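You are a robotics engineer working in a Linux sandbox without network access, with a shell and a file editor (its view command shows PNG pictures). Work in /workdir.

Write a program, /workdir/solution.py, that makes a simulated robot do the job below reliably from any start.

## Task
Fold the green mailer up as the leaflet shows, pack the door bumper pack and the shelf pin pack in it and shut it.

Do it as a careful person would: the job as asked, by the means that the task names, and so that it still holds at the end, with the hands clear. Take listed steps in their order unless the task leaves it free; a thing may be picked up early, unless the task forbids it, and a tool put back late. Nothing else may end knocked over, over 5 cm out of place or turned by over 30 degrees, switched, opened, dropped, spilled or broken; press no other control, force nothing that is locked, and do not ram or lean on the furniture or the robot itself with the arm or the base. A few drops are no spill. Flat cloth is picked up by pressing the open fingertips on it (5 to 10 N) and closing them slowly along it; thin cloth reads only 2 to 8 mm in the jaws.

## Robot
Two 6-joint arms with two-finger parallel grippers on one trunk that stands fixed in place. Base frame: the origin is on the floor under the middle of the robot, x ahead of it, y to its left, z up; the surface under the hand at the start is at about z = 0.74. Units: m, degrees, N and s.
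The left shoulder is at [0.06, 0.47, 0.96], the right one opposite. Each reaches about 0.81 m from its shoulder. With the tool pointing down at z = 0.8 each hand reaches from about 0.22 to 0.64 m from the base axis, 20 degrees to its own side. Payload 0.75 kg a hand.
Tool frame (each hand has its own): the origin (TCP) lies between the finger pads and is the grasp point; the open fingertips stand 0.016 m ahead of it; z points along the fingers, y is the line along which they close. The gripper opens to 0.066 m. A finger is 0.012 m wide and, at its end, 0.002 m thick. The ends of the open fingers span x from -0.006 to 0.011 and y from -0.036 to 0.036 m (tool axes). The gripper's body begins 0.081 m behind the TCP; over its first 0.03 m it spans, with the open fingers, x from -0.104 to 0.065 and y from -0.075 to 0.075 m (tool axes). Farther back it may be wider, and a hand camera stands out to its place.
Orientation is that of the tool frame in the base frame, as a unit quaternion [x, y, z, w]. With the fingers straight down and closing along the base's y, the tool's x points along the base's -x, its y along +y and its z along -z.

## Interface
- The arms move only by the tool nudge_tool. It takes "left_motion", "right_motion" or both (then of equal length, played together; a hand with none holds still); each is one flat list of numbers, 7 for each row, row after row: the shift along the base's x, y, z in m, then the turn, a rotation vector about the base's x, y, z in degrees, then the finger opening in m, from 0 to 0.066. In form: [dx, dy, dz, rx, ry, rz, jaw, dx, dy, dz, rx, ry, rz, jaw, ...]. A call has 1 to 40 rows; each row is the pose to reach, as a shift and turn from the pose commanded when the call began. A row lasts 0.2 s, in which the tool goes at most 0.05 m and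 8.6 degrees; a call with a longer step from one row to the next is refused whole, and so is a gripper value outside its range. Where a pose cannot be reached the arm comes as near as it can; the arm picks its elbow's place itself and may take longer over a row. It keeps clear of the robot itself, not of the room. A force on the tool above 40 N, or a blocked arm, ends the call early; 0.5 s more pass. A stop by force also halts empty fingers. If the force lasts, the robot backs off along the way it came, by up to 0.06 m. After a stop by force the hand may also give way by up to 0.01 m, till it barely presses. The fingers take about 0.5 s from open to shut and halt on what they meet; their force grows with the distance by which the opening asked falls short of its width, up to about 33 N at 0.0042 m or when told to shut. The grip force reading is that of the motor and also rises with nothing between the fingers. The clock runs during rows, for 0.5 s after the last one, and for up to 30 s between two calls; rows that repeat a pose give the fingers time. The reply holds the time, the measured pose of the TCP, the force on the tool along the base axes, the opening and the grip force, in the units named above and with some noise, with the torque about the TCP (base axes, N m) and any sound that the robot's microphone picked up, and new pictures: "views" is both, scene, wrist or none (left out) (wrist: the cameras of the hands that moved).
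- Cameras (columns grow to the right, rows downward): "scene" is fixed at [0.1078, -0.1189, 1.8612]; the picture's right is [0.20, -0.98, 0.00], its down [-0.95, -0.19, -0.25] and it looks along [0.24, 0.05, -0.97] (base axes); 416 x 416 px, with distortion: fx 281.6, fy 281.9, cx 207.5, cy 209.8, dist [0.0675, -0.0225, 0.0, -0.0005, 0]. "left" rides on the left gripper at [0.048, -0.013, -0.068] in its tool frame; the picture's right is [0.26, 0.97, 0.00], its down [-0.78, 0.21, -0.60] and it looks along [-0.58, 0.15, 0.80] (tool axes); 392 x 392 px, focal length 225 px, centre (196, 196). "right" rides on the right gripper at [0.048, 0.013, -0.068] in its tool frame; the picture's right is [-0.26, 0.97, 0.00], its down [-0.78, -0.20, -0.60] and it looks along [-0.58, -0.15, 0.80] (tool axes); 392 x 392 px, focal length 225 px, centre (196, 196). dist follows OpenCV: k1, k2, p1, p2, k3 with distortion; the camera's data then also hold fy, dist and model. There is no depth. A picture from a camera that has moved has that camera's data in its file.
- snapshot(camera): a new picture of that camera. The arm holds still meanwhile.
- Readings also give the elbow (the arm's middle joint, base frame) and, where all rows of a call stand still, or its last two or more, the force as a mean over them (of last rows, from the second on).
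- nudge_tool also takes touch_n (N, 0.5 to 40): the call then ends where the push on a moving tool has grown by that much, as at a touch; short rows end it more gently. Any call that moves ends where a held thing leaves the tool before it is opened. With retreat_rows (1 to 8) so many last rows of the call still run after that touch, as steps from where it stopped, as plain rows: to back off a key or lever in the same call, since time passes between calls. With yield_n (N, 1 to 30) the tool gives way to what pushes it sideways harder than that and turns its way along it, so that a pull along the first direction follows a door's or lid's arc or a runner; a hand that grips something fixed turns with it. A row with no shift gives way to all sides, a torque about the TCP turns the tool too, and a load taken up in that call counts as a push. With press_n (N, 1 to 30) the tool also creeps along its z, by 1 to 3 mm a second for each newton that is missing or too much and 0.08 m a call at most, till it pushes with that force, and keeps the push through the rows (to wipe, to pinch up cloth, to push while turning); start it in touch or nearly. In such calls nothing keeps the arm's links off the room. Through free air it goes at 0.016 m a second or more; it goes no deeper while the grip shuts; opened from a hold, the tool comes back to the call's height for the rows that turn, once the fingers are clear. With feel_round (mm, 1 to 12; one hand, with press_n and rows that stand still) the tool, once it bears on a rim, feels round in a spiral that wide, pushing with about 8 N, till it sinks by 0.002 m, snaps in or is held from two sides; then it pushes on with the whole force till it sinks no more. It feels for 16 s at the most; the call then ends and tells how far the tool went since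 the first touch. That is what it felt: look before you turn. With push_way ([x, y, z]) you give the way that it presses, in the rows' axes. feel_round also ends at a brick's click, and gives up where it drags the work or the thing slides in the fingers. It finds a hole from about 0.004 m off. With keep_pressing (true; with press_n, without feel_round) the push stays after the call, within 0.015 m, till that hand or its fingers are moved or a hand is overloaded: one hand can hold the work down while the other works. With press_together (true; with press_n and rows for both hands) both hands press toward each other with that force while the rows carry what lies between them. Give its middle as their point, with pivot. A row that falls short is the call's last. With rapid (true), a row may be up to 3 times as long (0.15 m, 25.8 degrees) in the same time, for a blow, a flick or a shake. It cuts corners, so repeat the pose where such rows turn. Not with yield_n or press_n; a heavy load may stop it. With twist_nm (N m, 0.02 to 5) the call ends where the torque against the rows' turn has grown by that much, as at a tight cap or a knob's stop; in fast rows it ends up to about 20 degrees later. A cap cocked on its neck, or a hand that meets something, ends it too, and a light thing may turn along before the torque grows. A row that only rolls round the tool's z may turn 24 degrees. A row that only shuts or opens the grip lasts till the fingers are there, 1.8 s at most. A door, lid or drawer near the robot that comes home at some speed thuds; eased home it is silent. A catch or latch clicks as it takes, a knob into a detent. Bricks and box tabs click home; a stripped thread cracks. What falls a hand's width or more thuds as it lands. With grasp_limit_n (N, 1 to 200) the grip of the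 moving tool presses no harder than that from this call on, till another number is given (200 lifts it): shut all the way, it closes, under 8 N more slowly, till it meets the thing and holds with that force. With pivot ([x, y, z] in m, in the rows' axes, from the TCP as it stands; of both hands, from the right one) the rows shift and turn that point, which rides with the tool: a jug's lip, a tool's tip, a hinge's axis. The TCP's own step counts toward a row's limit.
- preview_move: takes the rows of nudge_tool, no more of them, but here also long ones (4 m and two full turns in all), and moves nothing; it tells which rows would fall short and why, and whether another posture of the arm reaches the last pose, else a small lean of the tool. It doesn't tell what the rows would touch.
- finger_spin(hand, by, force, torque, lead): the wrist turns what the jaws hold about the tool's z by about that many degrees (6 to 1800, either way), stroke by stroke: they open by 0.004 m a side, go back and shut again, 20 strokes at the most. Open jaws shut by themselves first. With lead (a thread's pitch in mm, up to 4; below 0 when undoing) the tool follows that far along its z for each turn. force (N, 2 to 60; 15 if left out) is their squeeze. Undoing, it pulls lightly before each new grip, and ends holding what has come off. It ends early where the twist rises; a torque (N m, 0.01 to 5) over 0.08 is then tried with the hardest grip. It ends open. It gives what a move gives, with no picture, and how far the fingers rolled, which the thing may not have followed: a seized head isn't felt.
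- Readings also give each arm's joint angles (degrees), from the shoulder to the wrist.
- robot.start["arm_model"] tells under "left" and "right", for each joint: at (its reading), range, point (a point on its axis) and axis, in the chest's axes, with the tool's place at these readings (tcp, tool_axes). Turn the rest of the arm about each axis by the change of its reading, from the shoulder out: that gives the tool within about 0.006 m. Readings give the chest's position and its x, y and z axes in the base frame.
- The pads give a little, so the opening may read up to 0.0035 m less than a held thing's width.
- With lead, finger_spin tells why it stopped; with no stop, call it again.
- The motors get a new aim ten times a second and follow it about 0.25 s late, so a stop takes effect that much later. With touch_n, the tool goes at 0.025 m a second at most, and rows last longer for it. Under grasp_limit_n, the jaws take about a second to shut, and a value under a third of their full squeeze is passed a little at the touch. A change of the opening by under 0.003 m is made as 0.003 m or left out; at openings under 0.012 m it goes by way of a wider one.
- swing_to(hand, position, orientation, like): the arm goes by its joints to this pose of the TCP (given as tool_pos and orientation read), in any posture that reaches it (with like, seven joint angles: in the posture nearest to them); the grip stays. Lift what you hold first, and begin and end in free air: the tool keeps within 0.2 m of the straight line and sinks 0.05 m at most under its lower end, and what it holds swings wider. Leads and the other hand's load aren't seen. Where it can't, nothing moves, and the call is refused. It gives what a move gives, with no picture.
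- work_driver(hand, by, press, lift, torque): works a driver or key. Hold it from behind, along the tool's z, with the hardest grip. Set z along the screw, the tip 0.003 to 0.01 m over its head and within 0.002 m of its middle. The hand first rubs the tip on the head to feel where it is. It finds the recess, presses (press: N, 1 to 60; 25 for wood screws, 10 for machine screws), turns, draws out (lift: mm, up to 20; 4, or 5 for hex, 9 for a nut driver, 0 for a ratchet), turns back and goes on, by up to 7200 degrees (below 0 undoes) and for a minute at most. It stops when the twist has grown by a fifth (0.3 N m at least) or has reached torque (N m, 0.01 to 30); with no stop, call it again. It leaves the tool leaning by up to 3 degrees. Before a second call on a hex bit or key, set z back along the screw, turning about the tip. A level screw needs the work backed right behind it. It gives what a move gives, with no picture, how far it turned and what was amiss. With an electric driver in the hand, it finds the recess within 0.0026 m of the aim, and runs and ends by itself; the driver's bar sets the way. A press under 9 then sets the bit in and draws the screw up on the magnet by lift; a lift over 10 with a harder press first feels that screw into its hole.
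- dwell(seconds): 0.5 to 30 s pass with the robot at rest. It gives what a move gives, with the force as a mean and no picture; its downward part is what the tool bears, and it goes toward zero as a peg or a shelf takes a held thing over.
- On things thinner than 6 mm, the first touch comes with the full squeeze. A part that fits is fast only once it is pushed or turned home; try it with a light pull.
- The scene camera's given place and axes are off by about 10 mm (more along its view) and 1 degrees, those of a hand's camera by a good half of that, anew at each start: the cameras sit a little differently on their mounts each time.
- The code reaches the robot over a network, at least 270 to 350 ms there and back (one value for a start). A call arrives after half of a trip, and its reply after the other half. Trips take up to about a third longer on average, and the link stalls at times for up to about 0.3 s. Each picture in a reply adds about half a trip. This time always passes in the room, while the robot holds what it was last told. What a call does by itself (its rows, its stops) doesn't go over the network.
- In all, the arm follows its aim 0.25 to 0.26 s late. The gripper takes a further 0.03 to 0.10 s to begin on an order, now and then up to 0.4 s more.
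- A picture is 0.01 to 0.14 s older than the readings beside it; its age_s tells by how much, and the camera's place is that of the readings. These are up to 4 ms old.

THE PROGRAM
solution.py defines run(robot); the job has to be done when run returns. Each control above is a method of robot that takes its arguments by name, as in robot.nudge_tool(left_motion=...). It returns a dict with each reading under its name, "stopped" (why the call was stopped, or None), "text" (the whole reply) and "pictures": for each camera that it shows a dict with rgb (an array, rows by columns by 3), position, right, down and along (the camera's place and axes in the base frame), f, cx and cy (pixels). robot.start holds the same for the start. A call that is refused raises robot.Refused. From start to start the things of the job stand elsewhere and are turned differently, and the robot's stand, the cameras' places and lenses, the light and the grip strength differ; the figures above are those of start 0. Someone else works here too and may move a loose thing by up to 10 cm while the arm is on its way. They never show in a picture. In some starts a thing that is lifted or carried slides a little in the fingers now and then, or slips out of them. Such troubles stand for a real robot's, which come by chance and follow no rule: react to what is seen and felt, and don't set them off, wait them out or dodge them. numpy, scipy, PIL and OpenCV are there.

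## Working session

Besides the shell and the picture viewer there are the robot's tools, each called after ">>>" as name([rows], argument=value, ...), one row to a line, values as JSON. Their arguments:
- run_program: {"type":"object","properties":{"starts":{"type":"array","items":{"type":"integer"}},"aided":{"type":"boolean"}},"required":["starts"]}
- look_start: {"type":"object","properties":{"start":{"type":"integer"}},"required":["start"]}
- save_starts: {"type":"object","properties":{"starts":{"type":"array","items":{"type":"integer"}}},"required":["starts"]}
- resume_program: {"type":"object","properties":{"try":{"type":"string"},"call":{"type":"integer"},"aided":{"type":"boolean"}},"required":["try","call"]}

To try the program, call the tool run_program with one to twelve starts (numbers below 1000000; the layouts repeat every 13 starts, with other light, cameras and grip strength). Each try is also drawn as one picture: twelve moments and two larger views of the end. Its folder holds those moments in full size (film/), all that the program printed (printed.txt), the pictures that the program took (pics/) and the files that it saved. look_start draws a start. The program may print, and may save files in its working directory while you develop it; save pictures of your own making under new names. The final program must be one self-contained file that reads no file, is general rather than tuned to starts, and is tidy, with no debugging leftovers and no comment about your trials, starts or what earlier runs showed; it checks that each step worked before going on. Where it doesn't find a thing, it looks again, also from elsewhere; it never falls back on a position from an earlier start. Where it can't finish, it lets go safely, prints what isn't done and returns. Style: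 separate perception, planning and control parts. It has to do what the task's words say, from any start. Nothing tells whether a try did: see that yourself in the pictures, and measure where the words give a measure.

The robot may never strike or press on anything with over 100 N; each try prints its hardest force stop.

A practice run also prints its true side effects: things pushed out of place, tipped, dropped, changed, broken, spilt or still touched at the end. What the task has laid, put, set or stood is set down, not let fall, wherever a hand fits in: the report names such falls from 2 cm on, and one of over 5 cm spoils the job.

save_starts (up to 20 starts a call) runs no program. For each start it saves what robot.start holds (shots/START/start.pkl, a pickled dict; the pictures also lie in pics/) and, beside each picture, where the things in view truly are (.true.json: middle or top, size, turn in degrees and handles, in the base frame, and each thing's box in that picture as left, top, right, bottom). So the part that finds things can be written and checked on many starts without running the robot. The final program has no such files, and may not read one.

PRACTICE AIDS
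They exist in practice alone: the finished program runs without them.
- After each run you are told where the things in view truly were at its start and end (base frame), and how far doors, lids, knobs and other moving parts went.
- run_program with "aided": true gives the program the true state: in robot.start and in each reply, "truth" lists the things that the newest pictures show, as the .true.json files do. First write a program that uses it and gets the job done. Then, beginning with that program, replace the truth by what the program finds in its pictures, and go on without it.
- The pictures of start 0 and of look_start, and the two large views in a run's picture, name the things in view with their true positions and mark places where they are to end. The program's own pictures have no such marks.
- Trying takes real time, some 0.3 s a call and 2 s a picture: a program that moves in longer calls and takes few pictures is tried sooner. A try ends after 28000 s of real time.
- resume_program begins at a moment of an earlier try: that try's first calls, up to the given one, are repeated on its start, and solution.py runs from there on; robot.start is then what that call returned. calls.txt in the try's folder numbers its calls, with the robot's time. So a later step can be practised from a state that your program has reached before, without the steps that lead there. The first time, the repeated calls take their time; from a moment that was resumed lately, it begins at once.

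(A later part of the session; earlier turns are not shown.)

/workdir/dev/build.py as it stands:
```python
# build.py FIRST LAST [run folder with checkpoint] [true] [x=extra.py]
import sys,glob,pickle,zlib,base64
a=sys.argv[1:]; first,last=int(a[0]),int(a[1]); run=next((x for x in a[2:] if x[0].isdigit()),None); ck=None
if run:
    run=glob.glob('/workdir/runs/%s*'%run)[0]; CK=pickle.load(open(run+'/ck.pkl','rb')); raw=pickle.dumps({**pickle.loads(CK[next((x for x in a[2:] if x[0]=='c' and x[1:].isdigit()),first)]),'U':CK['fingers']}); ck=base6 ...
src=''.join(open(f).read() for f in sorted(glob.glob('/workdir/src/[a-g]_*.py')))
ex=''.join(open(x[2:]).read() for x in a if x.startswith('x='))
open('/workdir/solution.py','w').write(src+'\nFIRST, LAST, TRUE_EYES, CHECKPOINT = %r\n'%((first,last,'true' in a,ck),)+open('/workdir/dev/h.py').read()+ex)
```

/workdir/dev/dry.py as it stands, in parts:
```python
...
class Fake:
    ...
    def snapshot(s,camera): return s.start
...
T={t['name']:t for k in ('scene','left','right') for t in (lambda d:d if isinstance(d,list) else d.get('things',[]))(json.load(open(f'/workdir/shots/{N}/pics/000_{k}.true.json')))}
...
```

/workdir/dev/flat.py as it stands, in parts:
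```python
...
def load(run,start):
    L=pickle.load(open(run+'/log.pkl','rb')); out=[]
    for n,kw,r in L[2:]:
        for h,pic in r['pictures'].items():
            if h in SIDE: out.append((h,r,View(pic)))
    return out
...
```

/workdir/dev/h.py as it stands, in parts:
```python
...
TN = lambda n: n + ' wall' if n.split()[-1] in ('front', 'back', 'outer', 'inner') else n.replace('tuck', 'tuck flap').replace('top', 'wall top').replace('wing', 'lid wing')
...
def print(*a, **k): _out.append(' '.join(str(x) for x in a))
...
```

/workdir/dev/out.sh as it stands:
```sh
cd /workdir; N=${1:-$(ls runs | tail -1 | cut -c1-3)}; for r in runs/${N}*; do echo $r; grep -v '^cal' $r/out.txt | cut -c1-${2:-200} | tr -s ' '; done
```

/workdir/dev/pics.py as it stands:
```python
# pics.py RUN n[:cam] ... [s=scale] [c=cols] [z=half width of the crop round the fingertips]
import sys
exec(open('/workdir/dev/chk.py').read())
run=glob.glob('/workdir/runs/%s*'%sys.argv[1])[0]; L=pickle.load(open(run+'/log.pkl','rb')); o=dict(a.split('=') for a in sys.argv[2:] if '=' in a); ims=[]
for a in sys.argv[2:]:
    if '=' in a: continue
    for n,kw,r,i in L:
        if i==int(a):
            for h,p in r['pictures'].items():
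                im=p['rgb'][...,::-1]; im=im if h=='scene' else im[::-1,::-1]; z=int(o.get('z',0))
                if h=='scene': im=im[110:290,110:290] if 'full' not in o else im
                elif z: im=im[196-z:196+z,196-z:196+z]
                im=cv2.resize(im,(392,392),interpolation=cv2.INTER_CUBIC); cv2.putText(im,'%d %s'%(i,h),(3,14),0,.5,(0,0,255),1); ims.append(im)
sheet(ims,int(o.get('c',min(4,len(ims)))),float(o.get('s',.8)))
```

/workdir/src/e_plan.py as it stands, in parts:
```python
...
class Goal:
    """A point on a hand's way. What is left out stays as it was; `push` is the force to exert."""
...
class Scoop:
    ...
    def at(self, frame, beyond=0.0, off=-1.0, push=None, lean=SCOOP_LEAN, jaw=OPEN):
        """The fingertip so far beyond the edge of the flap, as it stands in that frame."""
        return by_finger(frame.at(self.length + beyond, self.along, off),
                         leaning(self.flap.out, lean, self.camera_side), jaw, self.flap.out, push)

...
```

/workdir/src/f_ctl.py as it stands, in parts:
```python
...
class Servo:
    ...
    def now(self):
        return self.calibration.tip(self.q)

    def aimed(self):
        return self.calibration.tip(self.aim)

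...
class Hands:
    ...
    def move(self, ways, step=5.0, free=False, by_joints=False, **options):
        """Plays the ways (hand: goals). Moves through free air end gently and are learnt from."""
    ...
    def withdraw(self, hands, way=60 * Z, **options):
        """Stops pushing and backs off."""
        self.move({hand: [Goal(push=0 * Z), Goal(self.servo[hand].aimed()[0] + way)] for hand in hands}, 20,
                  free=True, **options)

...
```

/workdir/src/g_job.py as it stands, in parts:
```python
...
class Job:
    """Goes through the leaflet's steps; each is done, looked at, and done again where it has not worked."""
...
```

```bash
cd /workdir && sh dev/out.sh "" 220
```

```text
runs/050_start15
== step 0 find the mailer call 0 t 0
30 S2 @389 170 -58.1 | mf0.03 e-2.1 1.0 0.4 
== step 1 clear the packs away call 30 t 97
32 PACK door true [ 458. -232. 749.] -157.0 0 seen (array([ 460., -232.]), 24)
45 S2 @389 170 -58.2 | mf0.02 e-0.2 -0.1 -0.0 
== step 2 bring the blank within reach call 45 t 136
55 S2 @421 86 -84.2 | mf0.04 e-0.0 -0.6 0.1 
65 S2 @413 86 -77.2 | mf0.04 e0.1 -0.2 -0.0 
== step 3 fold the front wall call 65 t 183
73 S1 @413 87 -77.4 | mf0.01 e-0.1 1.2 -0.3 
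79 S1 @413 88 -77.4 front=16 | mf0.01 e-0.1 2.0 -0.3 
84 held @413 86 -77.3 front=154 lfe=-56 rfe=-56 | miss [ 0.9 0.8 -0.6] F [-0.6 -2.1 8.1] op 31.2
89 S2 @414 86 -77.1 front=91 lfe=-29 rfe=-30 | mf0.06 e0.1 -0.2 0.1 
== step 4 fold the back wall call 89 t 250
99 S2 @338 36 -90.1 front=89 lfe=-29 rfe=-30 | mf0.06 e0.2 -0.7 -0.0 
107 S1 @338 40 -90.7 front=89 lfe=-29 lw=-3 rfe=-30 | mf0.01 e0.1 2.8 -0.9 
113 S1 @338 39 -90.4 front=89 lfe=-29 lw=28 rfe=-30 | mf0.00 e-0.3 1.7 -0.4 
132 held @340 36 -88.9 lid=-61 lfe=-30 lbe=-41 rfe=-30 rbe=-41 | miss [1. 1.1 5.5] F [-3.2 -1.5 13.9] op 1.8
139 S2 @341 35 -89.0 front=89 back=82 lid=-35 lfe=-29 lbe=-20 lw=8 rfe=-30 rbe=-20 | mf0.05 e0.7 -0.8 -0.0 
== step 5 fold the ears in call 139 t 406
149 S2 @361 79 -92.0 front=89 back=80 lid=-35 lfe=-29 lbe=-21 lw=9 rfe=-30 rbe=-20 | mf0.04 e0.3 -0.7 -0.2 
171 S2 @365 77 -93.2 front=84 back=75 lid=-34 lfe=91 lbe=88 lw=10 rfe=-30 rbe=-20 | mf0.05 e0.1 -1.1 -0.0 
194 S2 @367 78 -92.5 front=84 back=73 lid=-34 lfe=91 lbe=88 lw=10 rfe=93 rbe=90 | mf0.05 e0.3 -0.6 0.1 
== step 6 fold the outer side walls call 194 t 605
203 S1 @366 80 -93.0 front=84 back=73 lid=-34 lfe=91 lbe=88 li=2 lw=10 rfe=93 rbe=90 | mf0.01 e-1.4 0.3 -0.4 
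209 S1 @367 80 -93.2 front=84 back=73 lid=-34 lfe=91 lbe=88 li=11 lw=10 rfe=93 rbe=90 | mf0.01 e-0.7 0.7 -0.6 
218 S2 @368 79 -92.5 front=83 back=73 lid=-34 lfe=91 lbe=88 lo=48 lt=6 li=10 lw=10 rfe=93 rbe=90 | mf0.05 e0.1 -0.7 -0.2 lt+4
226 S1 @366 77 -91.8 front=83 back=73 lid=-34 lfe=91 lbe=88 lo=48 lt=6 li=10 lw=10 rfe=93 rbe=90 | mf0.01 e-1.4 -2.2 0.6 lt+4
232 S1 @366 78 -91.7 front=83 back=73 lid=-34 lfe=91 lbe=88 lo=48 lt=6 li=10 lw=10 rfe=93 rbe=90 ri=16 | mf0.01 e-1.9 -1.7 0.7 lt+4
240 S2 @368 79 -92.4 front=84 back=73 lid=-34 lfe=91 lbe=88 lo=47 lt=6 li=10 lw=10 rfe=93 rbe=90 ro=44 rt=7 ri=16 | mf0.05 e0.4 -0.6 -0.1 lt+4 rt+6
== step 7 lock the right side wall call 240 t 742
255 S2 @368 79 -92.3 front=92 back=82 lid=-35 lfe=90 lbe=88 lo=47 lt=6 li=10 lw=10 rfe=92 rbe=89 ro=44 rt=7 ri=16 | mf0.05 e0.3 -0.5 0.1 lt+4 rt+6
266 over @368 80 -92.3 front=91 back=84 lid=-36 lfe=91 lbe=89 lo=48 lt=2 rfe=93 rbe=90 ro=88.8 rt=83.5 ri=64.6 | miss [-0.2 -0.4 1.7] F [ 4.1 -2.8 2.9] op 33.5
274 shut @368 81 -91.8 front=91 back=91 lfe=91 lbe=93 lo=47 lt=2 li=13 lw=8 rbe=90 ro=90.0 rt=69.3 ri=110.7 TILT1 | miss [-0.7 0.6 2. ] F [-5.6 3.1 -2.4] op 8.3
277 pulled @367 78 -92.3 front=91 back=91 lid=-35 lfe=91 lbe=89 lo=47 lt=2 li=13 lw=8 rfe=90 rbe=90 ro=90.0 rt=69.6 ri=110.4 | miss [ 3.4 -3.2 -10.3] F [-0.7 0.9 10.5] op 8.8
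280 pulled @366 77 -92.6 front=91 back=91 lfe=91 lbe=89 lo=47 lt=2 li=13 lw=8 rfe=90 rbe=90 ro=90.0 rt=70.1 ri=110.0 | miss [ 4.1 -4.5 -14.4] F [-3.6 1.4 11.7] op 8.8
285 S2 @370 68 -98.8 front=74 back=116 lid=-65 lfe=102 lbe=87 lo=71.1 lt=-2 li=3 lw=38 rfe=94 rbe=88 ro=66.2 rt=-36 ri=85.9 | mf0.50 e26.4 -12.0 10.1 front-14 back+32 lid-31 lfe+10 lo+25 lt-4 li-10 lw+30 rfe+5 ro+14 rt-8
285 S2 @347 0 -43.5 front=90 back=113 lid=-67 lfe=96 lbe=91 lo=65.3 lt=2 li=5 lw=-34 rfe=86 rbe=94 ro=4 rt=92.0 ri=49 | mf0.50 e3.0 -79.8 65.4 front+3 back+29 lid-32 lfe+5 lo+19 li-8 lw-42 rfe-4 rbe+9 ro-48 rt+43 ri-15
288 S2 @372 57 -96.4 front=70 back=115 lid=-56 lfe=100 lbe=84 lo=67.8 lt=-5 li=5 lw=26 rfe=94 rbe=89 ro=69.2 rt=18 ri=39 | mf0.48 e28.5 -22.4 12.5 front-17 back+31 lid-21 lfe+9 lbe-5 lo+22 lt-7 li-9 lw+18 rfe+5 rbe+4 ro+
288 S2 @364 49 -105.7 front=71 back=127 lid=-89 lfe=81 lbe=90 lo=72.2 lt=-11 lw=21 rfe=85 rbe=80 ro=88.0 rt=2 ri=23 | mf0.44 e20.5 -30.8 3.2 front-16 back+44 lid-54 lfe-10 lo+26 lt-13 li-14 lw+13 rfe-4 rbe-5 ro+36 rt-47 
291 S2 @375 66 -101.8 front=70 back=10 lid=-46 tuck=120 lfe=89 lbe=98 lo=79.9 lt=2 li=-18 lw=2 rfe=95 rbe=82 ro=64.3 rt=8 ri=49 | mf0.30 e31.5 -13.4 7.0 front-17 back-73 lid-11 tuck+121 lbe+9 lo+34 li-31 lw-6 rfe+6 ro+13
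291 S2 @374 52 -97.4 front=72 back=11 lid=-46 tuck=122 lfe=94 lbe=94 lo=78.4 li=-25 lw=7 rfe=92 rbe=90 ro=72.6 rt=46 ri=83.1 | mf0.30 e30.0 -27.4 11.5 front-15 back-73 lid-11 tuck+123 lbe+5 lo+32 li-38 rbe+5 ro+21 ri+18
Backing off, as the card is not between the fingers
307 S2 @382 60 -111.9 front=93 back=48 lid=-45 tuck=105 lfe=94 lbe=92 lo=49 lt=17 li=-9 lw=15 rfe=92 rbe=83 ro=49 rt=42 ri=82.6 | mf0.22 e0.8 1.7 -0.2 back-26 lid-11 tuck+105 lt+15 li-22 lw+7 rt-6 ri+19
317 S2 @363 76 -91.6 front=89 back=72 lid=-37 tuck=53 lfe=91 lbe=89 lo=45 lt=20 li=-4 lw=14 rfe=92 rbe=81 ro=50 rt=38 ri=75.7 | mf0.07 e0.5 -0.2 -0.1 back-2 tuck+53 lt+18 li-17 lw+6 rbe-4 rt-10 ri+13
326 S2 @363 75 -91.4 front=89 back=82 lid=-38 tuck=14 lfe=91 lbe=89 lo=44 lt=20 li=-3 lw=12 rfe=92 rbe=81 ro=51 rt=40 ri=73.3 | mf0.05 e0.5 -0.3 -0.1 tuck+14 lt+18 li-16 lw+4 rbe-7 rt-8 ri+10
336 over @363 77 -91.3 front=89 back=92 lid=-36 lfe=91 lbe=89 lo=46 lt=2 rbe=131 ro=88.9 rt=-16 ri=126.5 | miss [-6.6 2.6 29.2] F [ 21. -12.3 28.4] op 45.5
344 shut @361 67 -90.9 back=92 lfe=91 lbe=89 lo=46 lt=2 li=13 lw=8 rbe=110 ro=90.5 rt=-15 ri=134.8 TILT2 | miss [-0.5 1.6 7. ] F [-2.4 2.3 1.3] op 27.6
347 pulled @360 64 -91.3 front=89 back=91 lfe=91 lbe=88 lo=46 lt=2 li=13 lw=8 rbe=90 ro=90.4 rt=48 ri=124.9 | miss [ 11.3 -4.7 -20.3] F [-1.1 1.2 3.6] op 13.0
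350 pulled @360 65 -91.3 front=89 back=91 lfe=91 lbe=88 lo=46 lt=2 li=13 lw=8 rbe=90 ro=90.4 rt=59 ri=120.3 | miss [ 13.2 -4.7 -22.7] F [ 3.3 -0.4 7.6] op 8.6
355 S2 @334 70 -88.9 front=79 back=99 lid=-42 tuck=51 lfe=90 lbe=89 lo=75.9 li=-14 lw=-29 rfe=84 rbe=83 ro=67.8 rt=-7 ri=42 | mf0.37 e32.5 1.5 4.5 front-10 back+14 lid-6 tuck+51 lo+30 li-27 lw-36 rfe-5 rbe-5 ro+15 rt-25 
355 S2 @302 34 -53.1 front=92 back=107 lid=-64 tuck=52 lfe=93 lbe=94 lo=70.5 lt=16 li=-5 lw=19 rfe=94 rbe=74 ro=93.8 rt=17 | mf0.41 e0.4 -34.6 40.3 front+3 back+22 lid-28 tuck+52 lbe+5 lo+25 lt+14 li-18 lw+11 rfe+5 rbe-1
Backing off, as the card is not between the fingers
370 S2 @345 68 -98.6 front=92 back=73 lid=-35 tuck=25 lfe=90 lbe=88 lo=45 lt=15 lw=-20 rfe=84 rbe=82 ro=52 rt=17 ri=66.7 | mf0.06 e0.9 -0.7 0.1 tuck+25 lt+13 li-13 lw-28 rfe-5 rbe-6 ri-13
380 S2 @363 76 -91.8 front=89 back=72 lid=-35 tuck=14 lfe=90 lbe=88 lo=44 lt=15 lw=-19 rfe=84 rbe=85 ro=51 rt=17 ri=68.7 | mf0.05 e-0.1 -0.7 -0.1 tuck+14 lt+13 li-12 lw-27 rfe-6 ri-11
389 S2 @363 77 -91.7 front=89 back=82 lid=-36 tuck=6 lfe=90 lbe=87 lo=44 lt=14 li=2 lw=-19 rfe=84 rbe=85 ro=51 rt=20 ri=68.2 | mf0.05 e0.5 -0.5 -0.1 tuck+6 lt+12 li-11 lw-27 rfe-6 rbe-4 ri-12
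399 over @363 77 -91.6 front=89 back=91 lid=-36 lfe=91 lbe=88 lo=46 lt=2 rbe=132 ro=89.1 rt=97.0 | miss [-9.7 21.2 41.8] F [ 6.9 -2.4 29.4] op 33.3
Backing off, as a move was cut short: stopped in row 1 (right hand): the force on the tool passed its limit at 40 N (the readings are from after the stop); the commanded pose is now the measured one
418 S2 @367 132 -93.2 front=89 back=81 lid=-35 tuck=2 lfe=91 lbe=89 lo=44 lt=14 li=2 lw=-9 rfe=83 rbe=91 ro=52 rt=65.2 ri=79.0 | mf0.05 e0.2 0.2 -0.2 lt+12 li-11 lw-17 rfe-7 rt+8 ri+45
421 S2 @367 131 -93.2 front=89 back=82 lid=-35 lfe=90 lbe=88 lo=44 lt=14 li=2 lw=-11 rfe=83 rbe=92 ro=52 rt=69.2 ri=73.7 | mf0.05 e0.3 -0.4 -0.2 lt+12 li-11 lw-19 rfe-7 rt+12 ri+40
431 S2 @363 79 -91.1 front=89 back=80 lid=-34 lfe=90 lbe=88 lo=44 lt=13 li=2 lw=-12 rfe=83 rbe=90 ro=52 rt=71.0 ri=75.2 | mf0.05 e0.4 -0.9 -0.2 lt+11 li-11 lw-20 rfe-7 rt+13 ri+42
440 S2 @363 80 -91.0 front=89 back=82 lid=-35 lfe=90 lbe=88 lo=44 lt=13 li=2 lw=-13 rfe=84 rbe=89 ro=52 rt=73.5 ri=75.8 | mf0.05 e0.5 -0.9 -0.1 lt+11 li-11 lw-21 rfe-6 rt+16 ri+42
Backing off, as a move was cut short: stopped in row 11 (right hand): the force on the tool passed its limit at 40 N (the readings are from after the stop); the commanded pose is now the measured one
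462 S2 @365 89 -89.8 front=89 back=81 lid=-35 lfe=90 lbe=89 lo=44 lt=13 li=3 lw=-16 rfe=84 rbe=88 ro=52 rt=70.3 ri=22 | mf0.05 e-0.0 -0.2 0.1 back-2 lt+11 li-10 lw-24 rfe-8 rt+14 ri-15
1725, in run < 1173, in <lambda> < 1515, in side < 1189, in achieve <run_path>.Trouble: it did not work in 4 tries
runs/050_start20
== step 0 find the mailer call 0 t 0
30 S2 @297 23 -63.6 | mf0.08 e4.6 4.1 -1.3 
== step 1 clear the packs away call 30 t 98
32 PACK shelf true [267. 354. 749.] -77.0 0 seen (array([265., 357.]), 103)
45 S2 @296 23 -63.5 | mf0.08 e-0.4 -0.2 0.1 
47 PACK door true [ 235. -256. 749.] -99.0 0 seen (array([ 238., -254.]), 81)
Backing off, as a move was cut short: out of reach
63 S2 @297 23 -63.7 | mf0.08 e0.1 0.1 -0.2 
65 PACK door true [ 235. -256. 749.] -99.0 0 seen (array([ 241., -254.]), 87)
Backing off, as a move was cut short: out of reach
81 S2 @297 23 -63.7 | mf0.08 e0.2 0.2 -0.1 
83 PACK door true [ 235. -256. 749.] -99.0 0 seen (array([ 241., -254.]), 88)
Backing off, as a move was cut short: out of reach
99 S2 @296 23 -63.4 | mf0.07 e-0.4 -0.0 0.1 
101 PACK door true [ 238. -255. 749.] -99.0 0 seen (array([ 243., -253.]), 87)
Backing off, as a move was cut short: out of reach
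117 S2 @297 23 -63.7 | mf0.08 e0.4 0.0 -0.1 
119 PACK door true [ 238. -255. 749.] -99.0 0 seen (array([ 244., -253.]), 88)
Backing off, as a move was cut short: out of reach
135 S2 @296 23 -63.6 | mf0.08 e-0.2 0.2 -0.0 
137 PACK door true [ 238. -255. 749.] -99.0 0 seen (array([ 244., -253.]), 88)
Backing off, as a move was cut short: out of reach
153 S2 @296 23 -63.6 | mf0.08 e-0.2 -0.1 -0.0 
1725, in run < 1318, in park_packs < 1189, in achieve <run_path>.Trouble: it did not work in 6 tries
runs/050_start25
== step 0 find the mailer call 0 t 0
30 S2 @406 -6 -32.2 | mf0.03 e-1.5 -2.3 -0.3 
== step 1 clear the packs away call 30 t 94
32 PACK shelf true [523. 384. 749.] -52.0 0 seen (array([523., 381.]), 128)
45 S2 @406 -6 -32.2 | mf0.03 e-0.1 -0.1 -0.0 
47 PACK door true [ 409. -289. 749.] 160.0 0 seen (array([ 406., -290.]), 159)
60 S2 @406 -6 -32.1 | mf0.03 e0.1 -0.0 0.0 
== step 2 bring the blank within reach call 60 t 172
70 S2 @418 81 -76.2 | mf0.02 e-0.4 0.1 -0.0 
== step 3 fold the front wall call 70 t 197
78 S1 @418 79 -76.3 front=-2 | mf0.01 e-0.5 -1.4 -0.2 front-2
84 S1 @418 79 -76.2 front=11 | mf0.00 e-0.5 -0.8 -0.0 front-2
89 held @419 80 -76.1 front=148 lfe=-32 rfe=-32 | miss [ 5.7 1.2 -0.6] F [ 8.4 -10.1 10.1] op 31.5
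94 S2 @419 80 -76.1 front=88 lfe=-15 rfe=-15 | mf0.03 e-0.1 -0.0 0.1 
== step 4 fold the back wall call 94 t 266
104 S2 @334 35 -89.8 front=88 lfe=-15 rfe=-15 | mf0.03 e-0.2 0.0 -0.0 
112 S1 @334 37 -90.4 front=88 lfe=-15 lw=-3 rfe=-15 | mf0.01 e0.5 2.5 -0.6 
118 S1 @334 34 -89.7 front=88 lfe=-15 lw=29 rfe=-15 | mf0.00 e-0.2 -0.6 0.3 
137 held @336 34 -88.8 lid=-62 lfe=-16 lbe=-42 rfe=-16 rbe=-42 | miss [-3. 2.8 3.9] F [-4.6 -2. 16.2] op 1.8
144 S2 @336 34 -88.7 front=87 back=82 lid=-37 lfe=-15 lbe=-21 lw=7 rfe=-15 rbe=-20 | mf0.03 e-0.1 0.0 0.2 back-5
== step 5 fold the ears in call 144 t 424
154 S2 @359 79 -91.5 front=88 back=80 lid=-36 lfe=-15 lbe=-21 lw=7 rfe=-15 rbe=-20 | mf0.03 e-0.0 -0.1 -0.1 
176 S2 @359 80 -91.5 front=84 back=76 lid=-36 lfe=88 lbe=89 lw=8 rfe=-15 rbe=-21 | mf0.03 e-0.1 0.3 -0.1 
198 S2 @359 80 -91.5 front=82 back=73 lid=-36 lfe=88 lbe=89 lw=8 rfe=92 rbe=89 | mf0.03 e-0.2 0.1 -0.1 
== step 6 fold the outer side walls call 198 t 623
207 S1 @358 80 -91.6 front=82 back=73 lid=-36 lfe=88 lbe=89 lw=8 rfe=92 rbe=89 | mf0.01 e-0.9 0.0 -0.2 
213 S1 @359 80 -91.7 front=82 back=73 lid=-36 lfe=88 lbe=89 li=11 lw=8 rfe=92 rbe=89 | mf0.01 e-0.4 -0.2 -0.3 
222 S2 @359 81 -91.6 front=82 back=72 lid=-35 lfe=88 lbe=89 lo=49 lt=2 li=13 lw=8 rfe=92 rbe=89 | mf0.03 e0.4 0.5 -0.1 
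230 S1 @359 80 -91.4 front=82 back=72 lid=-35 lfe=88 lbe=89 lo=49 lt=2 li=13 lw=8 rfe=92 rbe=89 | mf0.01 e-0.1 -0.2 0.0 
236 S1 @358 81 -90.8 front=82 back=72 lid=-35 lfe=88 lbe=89 lo=49 lt=2 li=13 lw=8 rfe=92 rbe=89 ri=15 | mf0.01 e-1.5 -0.1 0.2 
244 S2 @359 82 -91.3 front=82 back=73 lid=-36 lfe=88 lbe=89 lo=48 lt=2 li=13 lw=9 rfe=91 rbe=89 ro=46 rt=15 ri=4 | mf0.03 e0.2 0.4 -0.1 rt+13 ri-12
== step 7 lock the right side wall call 244 t 762
259 S2 @360 82 -91.2 front=89 back=83 lid=-36 lfe=88 lbe=89 lo=45 lt=3 li=13 lw=9 rfe=91 rbe=89 ro=45 rt=16 ri=5 | mf0.03 e-0.3 0.5 -0.3 rt+14 ri-12
270 over @360 81 -90.9 front=88 back=85 lfe=88 lbe=89 lo=46 lt=2 rfe=91 rbe=92 ro=89.7 rt=91.6 ri=53 | miss [-0.6 0.8 2.9] F [ 4.9 -2.8 3.5] op 33.3
278 shut @358 79 -91.0 back=91 lfe=88 lbe=88 lo=45 lt=2 li=13 lw=9 rfe=90 rbe=90 ro=89.1 rt=91.9 ri=71.3 TILT1 | miss [-2.3 -1. 3.1] F [-6.5 3.1 -1.1] op 19.2
281 pulled @357 77 -91.1 front=88 lfe=88 lbe=88 lo=45 lt=2 li=13 lw=9 rfe=90 rbe=90 ro=89.1 rt=91.2 ri=72.3 | miss [ 0.2 -2. -0.7] F [-2.5 0.5 16.8] op 20.4
284 pulled @357 77 -91.1 front=88 lfe=88 lbe=88 lo=45 lt=2 li=13 lw=9 rfe=90 rbe=90 ro=89.0 rt=90.7 ri=73.0 | miss [ 0.2 -2.7 -2. ] F [-4.9 2.6 19.1] op 20.7
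289 S2 @352 73 -93.8 front=78 back=111 lid=-57 lfe=84 lbe=87 lo=72.8 lt=-8 li=-5 lw=24 rfe=85 rbe=87 ro=71.9 rt=-29 ri=58 | mf0.40 e27.7 -8.9 7.3 front-9 back+22 lid-21 lfe-4 lo+27 lt-10 li-19 lw+15 rfe-4 ro+20 rt-85 ri+
289 S2 @350 62 -91.6 front=78 back=117 lid=-60 lfe=92 lbe=90 lo=76.1 lt=-14 li=-8 lw=18 rfe=77 rbe=76 ro=87.8 rt=-15 ri=20 | mf0.37 e25.7 -19.8 9.5 front-8 back+28 lid-24 lfe+4 lo+31 lt-16 li-21 lw+9 rfe-12 rbe-12 ro+36 
Backing off, as the card is not between the fingers
304 S2 @360 77 -93.4 front=88 back=77 lid=-37 lfe=92 lbe=86 lo=47 li=7 lw=10 rfe=62 rbe=68 ro=88.7 rt=-2 ri=34 | mf0.08 e0.8 -4.7 1.0 back+4 lfe+4 li-6 rfe-27 rbe-20 ro+38 rt-58 ri-8
319 S2 @360 82 -94.5 front=88 back=84 lid=-34 lfe=89 lbe=88 lo=46 lt=3 li=10 lw=7 rfe=58 rbe=63 ro=68.2 rt=16 ri=47 | mf0.06 e-0.0 -0.8 0.1 rfe-31 rbe-25 ro+17 rt-40 ri+5
329 over @360 83 -94.5 front=88 back=92 lid=-33 lfe=86 lbe=89 lo=45 rfe=91 rbe=162 ro=78.7 rt=89.1 ri=17 | miss [-14.5 2.8 38.8] F [11.9 -7.4 31.4] op 35.4
337 shut @360 85 -94.5 lfe=86 lbe=94 lo=45 lt=2 li=13 lw=9 rfe=91 rbe=96 ro=60 rt=71.8 ri=38 | miss [1. 2. 0.3] F [-5.5 3.3 -1.6] op 0.0
340 pulled @360 85 -94.5 lfe=86 lbe=94 lo=45 lt=2 li=13 lw=9 rfe=90 rbe=96 ro=58 rt=72.3 ri=43 | miss [2.6 1.5 0.9] F [ 5.6 -1.9 21.4] op 0.0
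343 pulled @360 85 -94.5 lfe=86 lbe=94 lo=45 lt=2 li=13 lw=9 rfe=90 rbe=96 ro=58 rt=72.5 ri=43 | miss [2.6 1.6 0.8] F [ 1.1 0.4 30.6] op 0.0
348 S2 @364 95 -95.0 front=88 back=84 lid=-36 lfe=87 lbe=88 lo=45 lt=5 li=10 lw=9 rfe=58 rbe=63 ro=53 rt=72.5 ri=92.5 | mf0.04 e1.3 2.3 -1.4 rfe-33 rbe-34 rt+16 ri+57
358 S2 @361 79 -91.0 front=88 back=81 lid=-36 lfe=85 lbe=88 lo=45 lt=5 li=11 lw=10 rfe=59 rbe=63 ro=52 rt=72.2 ri=92.5 | mf0.04 e0.5 0.1 0.2 rfe-32 rbe-34 rt+16 ri+57
367 S2 @360 79 -91.0 front=88 back=83 lid=-36 lfe=85 lbe=89 lo=45 lt=5 li=10 lw=10 rfe=59 rbe=63 ro=52 rt=67.4 ri=89.6 | mf0.04 e0.3 0.1 0.2 li-4 rfe-32 rbe-34 rt+11 ri+54
Backing off, as a move was cut short: stopped in row 7 (right hand): the force on the tool passed its limit at 40 N (the readings are from after the stop); the commanded pose is now the measured one
389 S2 @363 86 -89.5 front=88 back=83 lid=-35 lfe=86 lbe=88 lo=45 lt=5 li=10 lw=11 rfe=59 rbe=65 ro=51 rt=83.3 ri=66.9 | mf0.04 e-0.2 1.6 0.1 rfe-31 rbe-32 rt+55 ri+8
401 over @370 97 -87.2 front=88 back=81 lfe=88 lbe=88 lo=45 lt=2 rfe=88 rbe=97 ro=63.8 rt=14 ri=67.1 | miss [ 7.7 19.7 13.1] F [6.6 1.3 2.1] op 46.2
411 shut @358 136 -88.6 back=79 lid=-35 lfe=88 lbe=88 lo=44 lw=9 rfe=88 rbe=85 ro=49 rt=28 ri=17 | miss [-4.6 4.2 9.6] F [-4.6 3. -0.5] op 2.7
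414 pulled @354 142 -89.8 back=79 lid=-35 lfe=87 lbe=88 lo=44 lw=9 rfe=88 rbe=85 ro=18 rt=52 ri=28 | miss [ 8.6 -2.5 -14.7] F [-3.2 1.5 1.7] op 3.9
417 pulled @354 142 -90.1 back=79 lid=-35 lfe=87 lbe=88 lo=44 lw=9 rfe=88 rbe=85 ro=18 rt=52 ri=30 | miss [ 9.5 -3.2 -15.8] F [ 0.3 -0.3 2.4] op 3.9
422 S2 @352 143 -88.9 front=88 back=79 lid=-35 lfe=88 lbe=89 lo=43 lt=5 li=10 lw=9 rfe=66 rbe=75 ro=30 rt=34 ri=32 | mf0.04 e0.1 0.4 -0.3 lt+4 rfe-22 rbe-10 rt+6 ri-6
425 S2 @352 144 -88.9 front=88 back=78 lid=-34 lfe=88 lbe=89 lo=43 lt=6 li=11 lw=11 rfe=75 rbe=84 ro=29 rt=38 ri=28 | mf0.03 e-0.2 0.6 -0.4 lt+4 rfe-12 rt+10 ri-10
1725, in run < 1173, in <lambda> < 1515, in side < 1189, in achieve <run_path>.Trouble: it did not work in 4 tries
```

```bash
cd /workdir; python3 - <<'E'
import pickle
L=pickle.load(open('runs/050_start20/log.pkl','rb'))
for n,kw,r,i in L:
    if 48<=i<=54 and n!='snapshot': print(i,r['right_tool_pos'],r['right_orientation'],r['text'][:260].replace('\n',' | ') if 'reach' in r['text'] else '')
for run,a,b in (('050_start15',264,283),('050_start25',268,287)):
    print(run)
    for n,kw,r,i in pickle.load(open('runs/%s/log.pkl'%run,'rb')):
        if a<=i<=b and n!='snapshot': print(i,{k:v for k,v in kw.items() if 'motion' not in k},'z %.1f'%(1e3*r['right_tool_pos'][2]-740),'op',r['right_opening'],'grip',r['right_grip_force'],'F',r['right_wrist_force'],'L',r['left_wrist_force'],r.get('heard',''))
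E
grep -h -E "over|shut|pulled|sound" runs/048_start1[89]/out.txt runs/043*/out.txt | cut -c1-190 | tr -s ' ' | sed 's/l[fb]e=[0-9]* //g; s/r[fb]e=[0-9]* //g'; python3 dev/pics.py 050_start15 265 266 273 274 279 280 c=3 s=.9
```

```text
48 [0.239, -0.2557, 0.8296] [-0.65, 0.754, -0.059, -0.073] 
49 [0.2386, -0.2544, 0.797] [-0.651, 0.753, -0.06, -0.073] 
50 [0.2392, -0.2555, 0.7779] [-0.649, 0.756, -0.059, -0.07] 
51 [0.2394, -0.2559, 0.7675] [-0.648, 0.756, -0.059, -0.069] time: 155.5 | left_tool_pos: [0.1865, 0.1709, 1.0155] | left_orientation: [0.007, 0.967, -0.248, 0.055] | left_wrist_force: [-0.4, -1.0, 0.7] | left_ft_torque: [0.01, 0.0, 0.0] | left_opening: 0.064 | left_grip_force: 0.0 | left_joint angles: [62.5, -23.0, 0.0, 126.5, 10.1,
52 [0.2393, -0.2562, 0.7673] [-0.648, 0.756, -0.059, -0.069] 
53 [0.2391, -0.2564, 0.7672] [-0.648, 0.756, -0.059, -0.07] 
54 [0.2388, -0.2564, 0.7671] [-0.648, 0.756, -0.059, -0.07] 
050_start15
264 {} z 44.8 op 0.0335 grip 0.7 F [-3.0, -4.0, 2.9] L [-2.1, 1.5, 26.1] 
267 {} z 44.5 op 0.0338 grip 1.5 F [-1.9, -4.5, 4.0] L [0.7, 0.1, -1.7] 
268 {} z 44.4 op 0.0338 grip 1.6 F [-2.2, -3.9, 2.0] L [1.2, -1.4, -1.8] 
269 {} z 44.3 op 0.0335 grip 1.2 F [-1.8, -3.5, 3.3] L [1.1, 0.4, 1.1] 
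270 {} z 44.3 op 0.0335 grip 1.6 F [-2.6, -3.2, 2.8] L [0.6, -0.7, 1.2] 
271 {} z 44.2 op 0.0335 grip 1.2 F [-0.5, -2.4, 2.5] L [4.5, -2.7, 4.4] 
272 {} z 47.2 op 0.0083 grip 25.6 F [3.3, 5.5, -2.4] L [0.6, -0.5, 1.3] 
275 {'grasp_limit_n': 9} z 31.1 op 0.0088 grip 9.1 F [0.9, 0.7, 10.5] L [1.5, -0.5, 0.3] 
278 {'grasp_limit_n': 9} z 27.1 op 0.0088 grip 9.8 F [1.6, 3.5, 11.7] L [0.3, -0.6, -0.1] 
281 {'grasp_limit_n': 200} z 32.2 op 0.0242 grip 0.4 F [-0.8, 0.0, -2.4] L [-0.1, 0.0, 1.2] 
282 {} z 128.2 op 0.0247 grip 1.0 F [0.8, 1.1, -2.6] L [1.3, -1.3, -2.1] 
283 {} z 288.3 op 0.0655 grip 0.1 F [4.0, 4.6, -0.6] L [2.2, -2.4, 0.4] 
050_start25
268 {} z 48.0 op 0.0333 grip 0.9 F [-2.9, -4.9, 3.5] L [-2.2, 2.7, 26.0] 
271 {} z 47.7 op 0.0333 grip 1.5 F [-3.3, -4.2, 4.3] L [-0.3, 0.2, -2.3] 
272 {} z 47.6 op 0.0333 grip 2.0 F [-1.9, -4.2, 3.3] L [1.1, -0.4, -2.3] 
273 {} z 47.5 op 0.0333 grip 1.0 F [-2.4, -3.5, 2.7] L [0.2, -1.2, 0.9] 
274 {} z 47.4 op 0.0333 grip 1.3 F [-1.1, -4.0, 3.1] L [0.9, -0.4, 1.3] 
275 {} z 47.2 op 0.0333 grip 1.6 F [-1.0, -3.2, 3.1] L [5.0, -2.6, 2.6] 
276 {} z 51.1 op 0.0192 grip 25.6 F [3.2, 6.4, -1.1] L [3.0, -1.6, 0.7] 
279 {'grasp_limit_n': 9} z 43.2 op 0.0204 grip 9.4 F [0.5, 2.5, 16.8] L [1.5, -1.0, 0.1] 
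282 {'grasp_limit_n': 9} z 42.0 op 0.0207 grip 10.2 F [2.7, 4.8, 19.1] L [1.1, -0.3, 0.2] 
285 {'grasp_limit_n': 200} z 42.2 op 0.0249 grip 1.4 F [0.6, -0.1, -0.1] L [0.7, 0.4, -0.1] 
286 {} z 131.0 op 0.0249 grip 1.5 F [0.5, -0.8, -2.7] L [0.3, -0.4, -2.1] 
287 {} z 290.8 op 0.066 grip 0.0 F [5.1, 3.9, 1.1] L [1.9, -1.2, 0.1] 
315 over @365 15 -89.1 front=91 back=84 lid=-35 lo=49 ro=88.3 rt=81.6 ri=66.1 | miss [-0.4 0.9 2.5] F [ 3.2 -3.1 3.5] op 33.8
318 shut @365 15 -89.1 front=91 back=84 lid=-35 lo=49 ro=90.0 rt=69.4 ri=110.7 | miss [0.6 1.2 0.4] F [-4.5 4. -5. ] op 8.4
321 pulled @364 15 -89.1 front=91 back=84 lid=-35 lo=49 ro=89.8 rt=75.9 ri=104.3 | miss [ 0.8 -3.7 -8.1] F [-4.3 2.9 8.2] op 8.9
341 over @365 15 -89.1 front=91 back=85 lid=-34 lo=89.3 lt=91.8 li=55 lw=8 ro=89.7 rt=75.6 ri=103.5 | miss [0.8 0.3 1.7] F [-2.4 -2.4 3.4] op 33.8
305 over @364 12 -90.4 front=91 back=85 lid=-36 lo=49 ro=89.2 rt=91.6 ri=54 | miss [-0. 0.7 2.5] F [ 2.7 -1.5 4.3] op 34.0
308 shut @364 12 -90.4 front=91 back=84 lid=-35 lo=49 ro=90.0 rt=69.8 ri=110.2 | miss [1.5 1.1 0.7] F [-1.2 1.4 -5. ] op 8.3
 sound 309 04, 0.0001, 1.0]] heard: click, click
311 pulled @364 12 -90.4 front=91 back=87 lid=-35 lo=49 ro=89.7 rt=82.1 ri=98.3 | miss [ 1.8 -0.9 -6.1] F [-2.3 2.1 10.9] op 8.9
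331 over @364 12 -90.2 front=91 back=88 lo=88.8 lt=98.0 li=47 lw=8 ro=89.6 rt=81.6 ri=97.7 | miss [0.3 1.5 2.1] F [-2.9 -1.7 1.9] op 34.7
334 shut @364 12 -90.2 front=91 back=88 lo=89.6 lt=72.7 li=99.9 lw=8 ro=89.6 rt=81.6 ri=97.7 | miss [0.9 1.3 0.6] F [ 3.2 2.4 -2.6] op 13.9
 sound 335 5, -0.0001, 1.0]] heard: click, click
337 pulled @364 11 -90.1 front=91 back=89 lo=90.0 lt=81.0 li=99.4 lw=8 ro=89.6 rt=81.6 ri=97.7 | miss [-1.7 1.7 1.1] F [-0.3 -0. 20.5] op 8.6
413 over @366 10 -90.2 front=91 back=90 lid=-35 tuck=73 lt=81.0 lw=103 rt=81.6 rw=103 | miss [0. 0. 0.] F [-3.1 -3.5 -0.1] op 44.2
432 over @366 10 -90.0 front=91 back=90 lid=-35 tuck=73 lt=81.0 lw=103 rt=81.6 rw=103 | miss [0. 0. 0.] F [ 4.2 -3.1 -0.4] op 48.8
== step 13 shut call 439 t 1216
299 over @363 14 -89.7 front=91 back=87 lo=48 ro=88.8 rt=97.8 ri=47 | miss [-0.7 1.9 2.3] F [ 3. -2.6 2.8] op 34.8
302 shut @363 15 -89.9 front=91 back=87 lo=48 ro=90.1 rt=70.0 ri=110.1 | miss [1.2 2.2 1.5] F [-2.1 0. -3.3] op 8.1
 sound 303 04, 0.0001, 1.0]] heard: click, click
305 pulled @363 14 -89.7 front=91 back=88 lo=48 ro=89.7 rt=81.3 ri=99.0 | miss [ 1.7 -1.2 -7.2] F [-4.9 3.4 9.4] op 8.8
325 over @363 14 -90.0 front=91 back=88 lo=89.4 lt=98.1 li=48 ro=89.6 rt=81.2 ri=98.1 | miss [0.2 0.2 2. ] F [-2.4 -2.8 4.2] op 33.2
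328 shut @363 14 -90.0 front=91 back=88 lo=89.9 lt=71.2 li=108.9 ro=89.6 rt=81.2 ri=98.1 | miss [-1.5 0.5 1.4] F [ 3.8 2.5 -5.5] op 8.4
 sound 329 4, -0.0001, 1.0]] heard: click, click
331 pulled @363 14 -90.0 front=91 back=89 lo=89.7 lt=81.4 li=99.0 ro=89.6 rt=81.2 ri=98.1 | miss [-1.6 -2.1 -5.6] F [ 2.7 2.3 10.5] op 8.8
```

View /workdir/v/m.png

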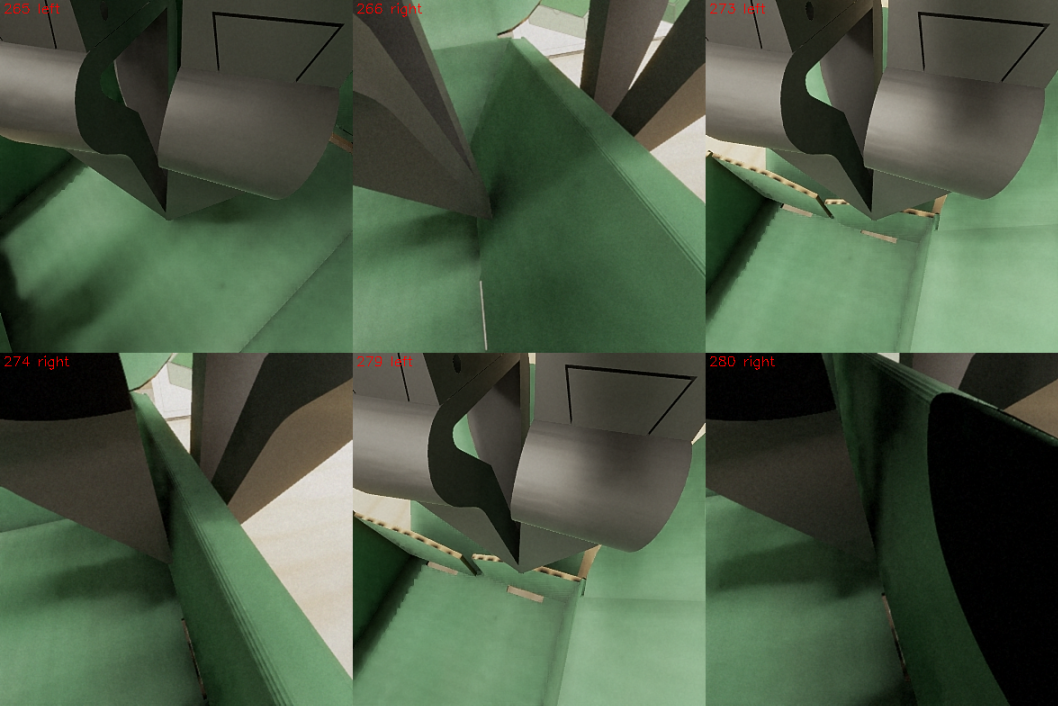

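```bash
cd /workdir && cat > dev/e23.py <<'E'

def _st(s, tag, h):
    r = s.hands.robot
    if r.dry: return
    hr = s.hands.reply; r.fresh = {}; r.snapshot(camera=h); T = r.fresh; m = s.mailer; M = np.array([m.right, m.back, Z])
    print(r.n, tag, [T.get(TN(h + ' ' + n), {}).get('now') for n in ('outer', 'top', 'inner')], 'tilt', T.get('green mailer', {}).get('tilt'), 'tip', M @ (s.hands[h].now()[0] - m.at()), 'F', M @ s.hands[h].force, 'op %.1f' % s.hands[h].opening, 'grip', hr[h + '_grip_force'], hr.get('heard', ''))
def _exp(s):
    hands, h = s.hands, 'right'
    hands.withdraw(['left'], 90 * Z)
    hands.move({h: [Goal(push=-32 * Z)] + [Goal()] * 3}); _st(s, 'push', h)
    for limit in (22, 19, 16, 13, 10):
        tip = hands[h].aimed()[0]; tip[2] = hands[h].now()[0][2]
        hands.move({h: [Goal(tip)] + [Goal()] * 6}, grasp_limit_n=limit); _st(s, 'grip %d' % limit, h)
        if hands.clicks: break
Job.steps = lambda s: [('x', lambda: _exp(s))] * 20
E
python3 dev/build.py 7 7 050_start15 c274 x=dev/e23.py && python3 dev/dry.py 2 q=1
```

```text
resume 050_start15 call 274

dry 7 calls 17 s
```

>>> resume_program(try="050_start15", call=274, aided=true)

```text
start 15: the program ran to its end; ended at 859 s after 5 calls; force stops 0; side effects: spares right side is still touched; spares right inner is still touched; picture: runs/051_start15/film.png
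truly, at the start (base frame, m): green mailer middle [0.391, 0.169, 0.741], turned -59.0 degrees; door bumper pack middle [0.458, -0.232, 0.749], turned -157.0 degrees; green mailer inside top [0.394, 0.171, 0.743], turned -59.0 degrees; shelf pin pack middle [0.522, 0.496, 0.749], turned 164.0 degrees; green mailer left outer wall middle [0.321, 0.284, 0.741], turned to 0.0 degrees (shut 90.0, open 0.0); green mailer right front ear middle [0.378, 0.01, 0.741], turned to -0.0 degrees (shut 90.0, open 0.0); green mailer left wall top middle [0.302, 0.314, 0.741], turned to 0.0 degrees (shut 90.0, open 0.0); green mailer left inner wall middle [0.285, 0.343, 0.741], turned to 0.0 degrees (shut 90.0, open 0.0); green mailer left front ear middle [0.243, 0.229, 0.741], turned to -0.0 degrees (shut 90.0, open 0.0); green mailer left back ear middle [0.404, 0.328, 0.741], turned to 0.0 degrees (shut 90.0, open 0.0); green mailer front wall middle [0.31, 0.119, 0.741], turned to 0.0 degrees (shut 90.0, open 0.0); green mailer back wall middle [0.473, 0.219, 0.741], turned to -0.0 degrees (shut 90.0, open 0.0); green mailer right outer wall middle [0.461, 0.054, 0.741], turned to 0.0 degrees (shut 90.0, open 0.0); green mailer right wall top middle [0.48, 0.024, 0.741], turned to 0.0 degrees (shut 90.0, open 0.0); green mailer right inner wall middle [0.497, -0.005, 0.741], turned to 0.0 degrees (shut 90.0, open 0.0); green mailer left lid wing middle [0.493, 0.367, 0.741], turned to 0.0 degrees (shut 90.0, open 0.0)
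truly, at the end (base frame, m): green mailer middle [0.368, 0.079, 0.742], turned -92.0 degrees; door bumper pack middle [0.354, -0.375, 0.749], turned 180.0 degrees; green mailer inside top [0.372, 0.079, 0.743], turned -92.0 degrees; shelf pin pack middle [0.522, 0.496, 0.749], turned 164.0 degrees; green mailer right inner wall middle [0.364, -0.018, 0.775], turned to 100.1 degrees (shut 90.0, open 0.0); green mailer right outer wall middle [0.364, -0.024, 0.773], turned to 89.7 degrees (shut 90.0, open 0.0); green mailer right wall top middle [0.364, -0.021, 0.805], turned to 80.2 degrees (shut 90.0, open 0.0); green mailer right front ear middle [0.329, -0.019, 0.771], turned to 89.6 degrees (shut 90.0, open 0.0); green mailer left lid wing middle [0.469, 0.19, 0.859], turned to 7.8 degrees (shut 90.0, open 0.0); green mailer left inner wall middle [0.375, 0.244, 0.82], turned to 13.2 degrees (shut 90.0, open 0.0); green mailer front wall middle [0.305, 0.082, 0.773], turned to 91.1 degrees (shut 90.0, open 0.0); green mailer back wall middle [0.431, 0.076, 0.773], turned to 91.2 degrees (shut 90.0, open 0.0); green mailer right lid wing middle [0.462, -0.041, 0.857], turned to 0.3 degrees (shut 90.0, open 0.0); green mailer left wall top middle [0.374, 0.227, 0.79], turned to 2.3 degrees (shut 90.0, open 0.0); green mailer lid middle [0.466, 0.075, 0.856], turned to -35.4 degrees (shut 90.0, open 0.0); green mailer left back ear middle [0.407, 0.178, 0.771], turned to 89.3 degrees (shut 90.0, open 0.0)
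truly, parts that move: green mailer left outer wall turns from 90 (shut) to 0 (open) degrees: 0 at the start, 0 to 90.6 on the way, 47.1 at the end; green mailer right front ear turns from 90 (shut) to 0 (open) degrees: -0 at the start, -55.7 to 158 on the way, 89.6 at the end; green mailer left wall top turns from 90 (shut) to 0 (open) degrees: 0 at the start, 0 to 8.5 on the way, 2.3 at the end; green mailer left inner wall turns from 90 (shut) to 0 (open) degrees: 0 at the start, 0 to 21.9 on the way, 13.2 at the end; green mailer left front ear turns from 90 (shut) to 0 (open) degrees: -0 at the start, -55.7 to 156.7 on the way, 91.4 at the end; green mailer left back ear turns from 90 (shut) to 0 (open) degrees: 0 at the start, -41 to 151.7 on the way, 89.3 at the end; green mailer front wall turns from 90 (shut) to 0 (open) degrees: 0 at the start, 0 to 154 on the way, 91.1 at the end; green mailer back wall turns from 90 (shut) to 0 (open) degrees: -0 at the start, -0 to 104.2 on the way, 91.2 at the end
```

```bash
cd /workdir && sh dev/out.sh "" 220
```

```text
runs/051_start15
== step 7 x call 274 t 850
277 push [90.0, 70.0, 110.0] tilt 0 tip [100.5 -0.7 29.1] F [ 3.7 -2.8 28.6] op 8.3 grip 25.5 
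 sound 278 02, 0.0001, 1.0]] heard: click, click
279 grip 22 [89.7, 80.2, 100.1] tilt 0 tip [100.6 -0.9 26.5] F [-1.3 0.5 25.1] op 8.6 grip 20.2 click, click
== end call 279 t 858
```

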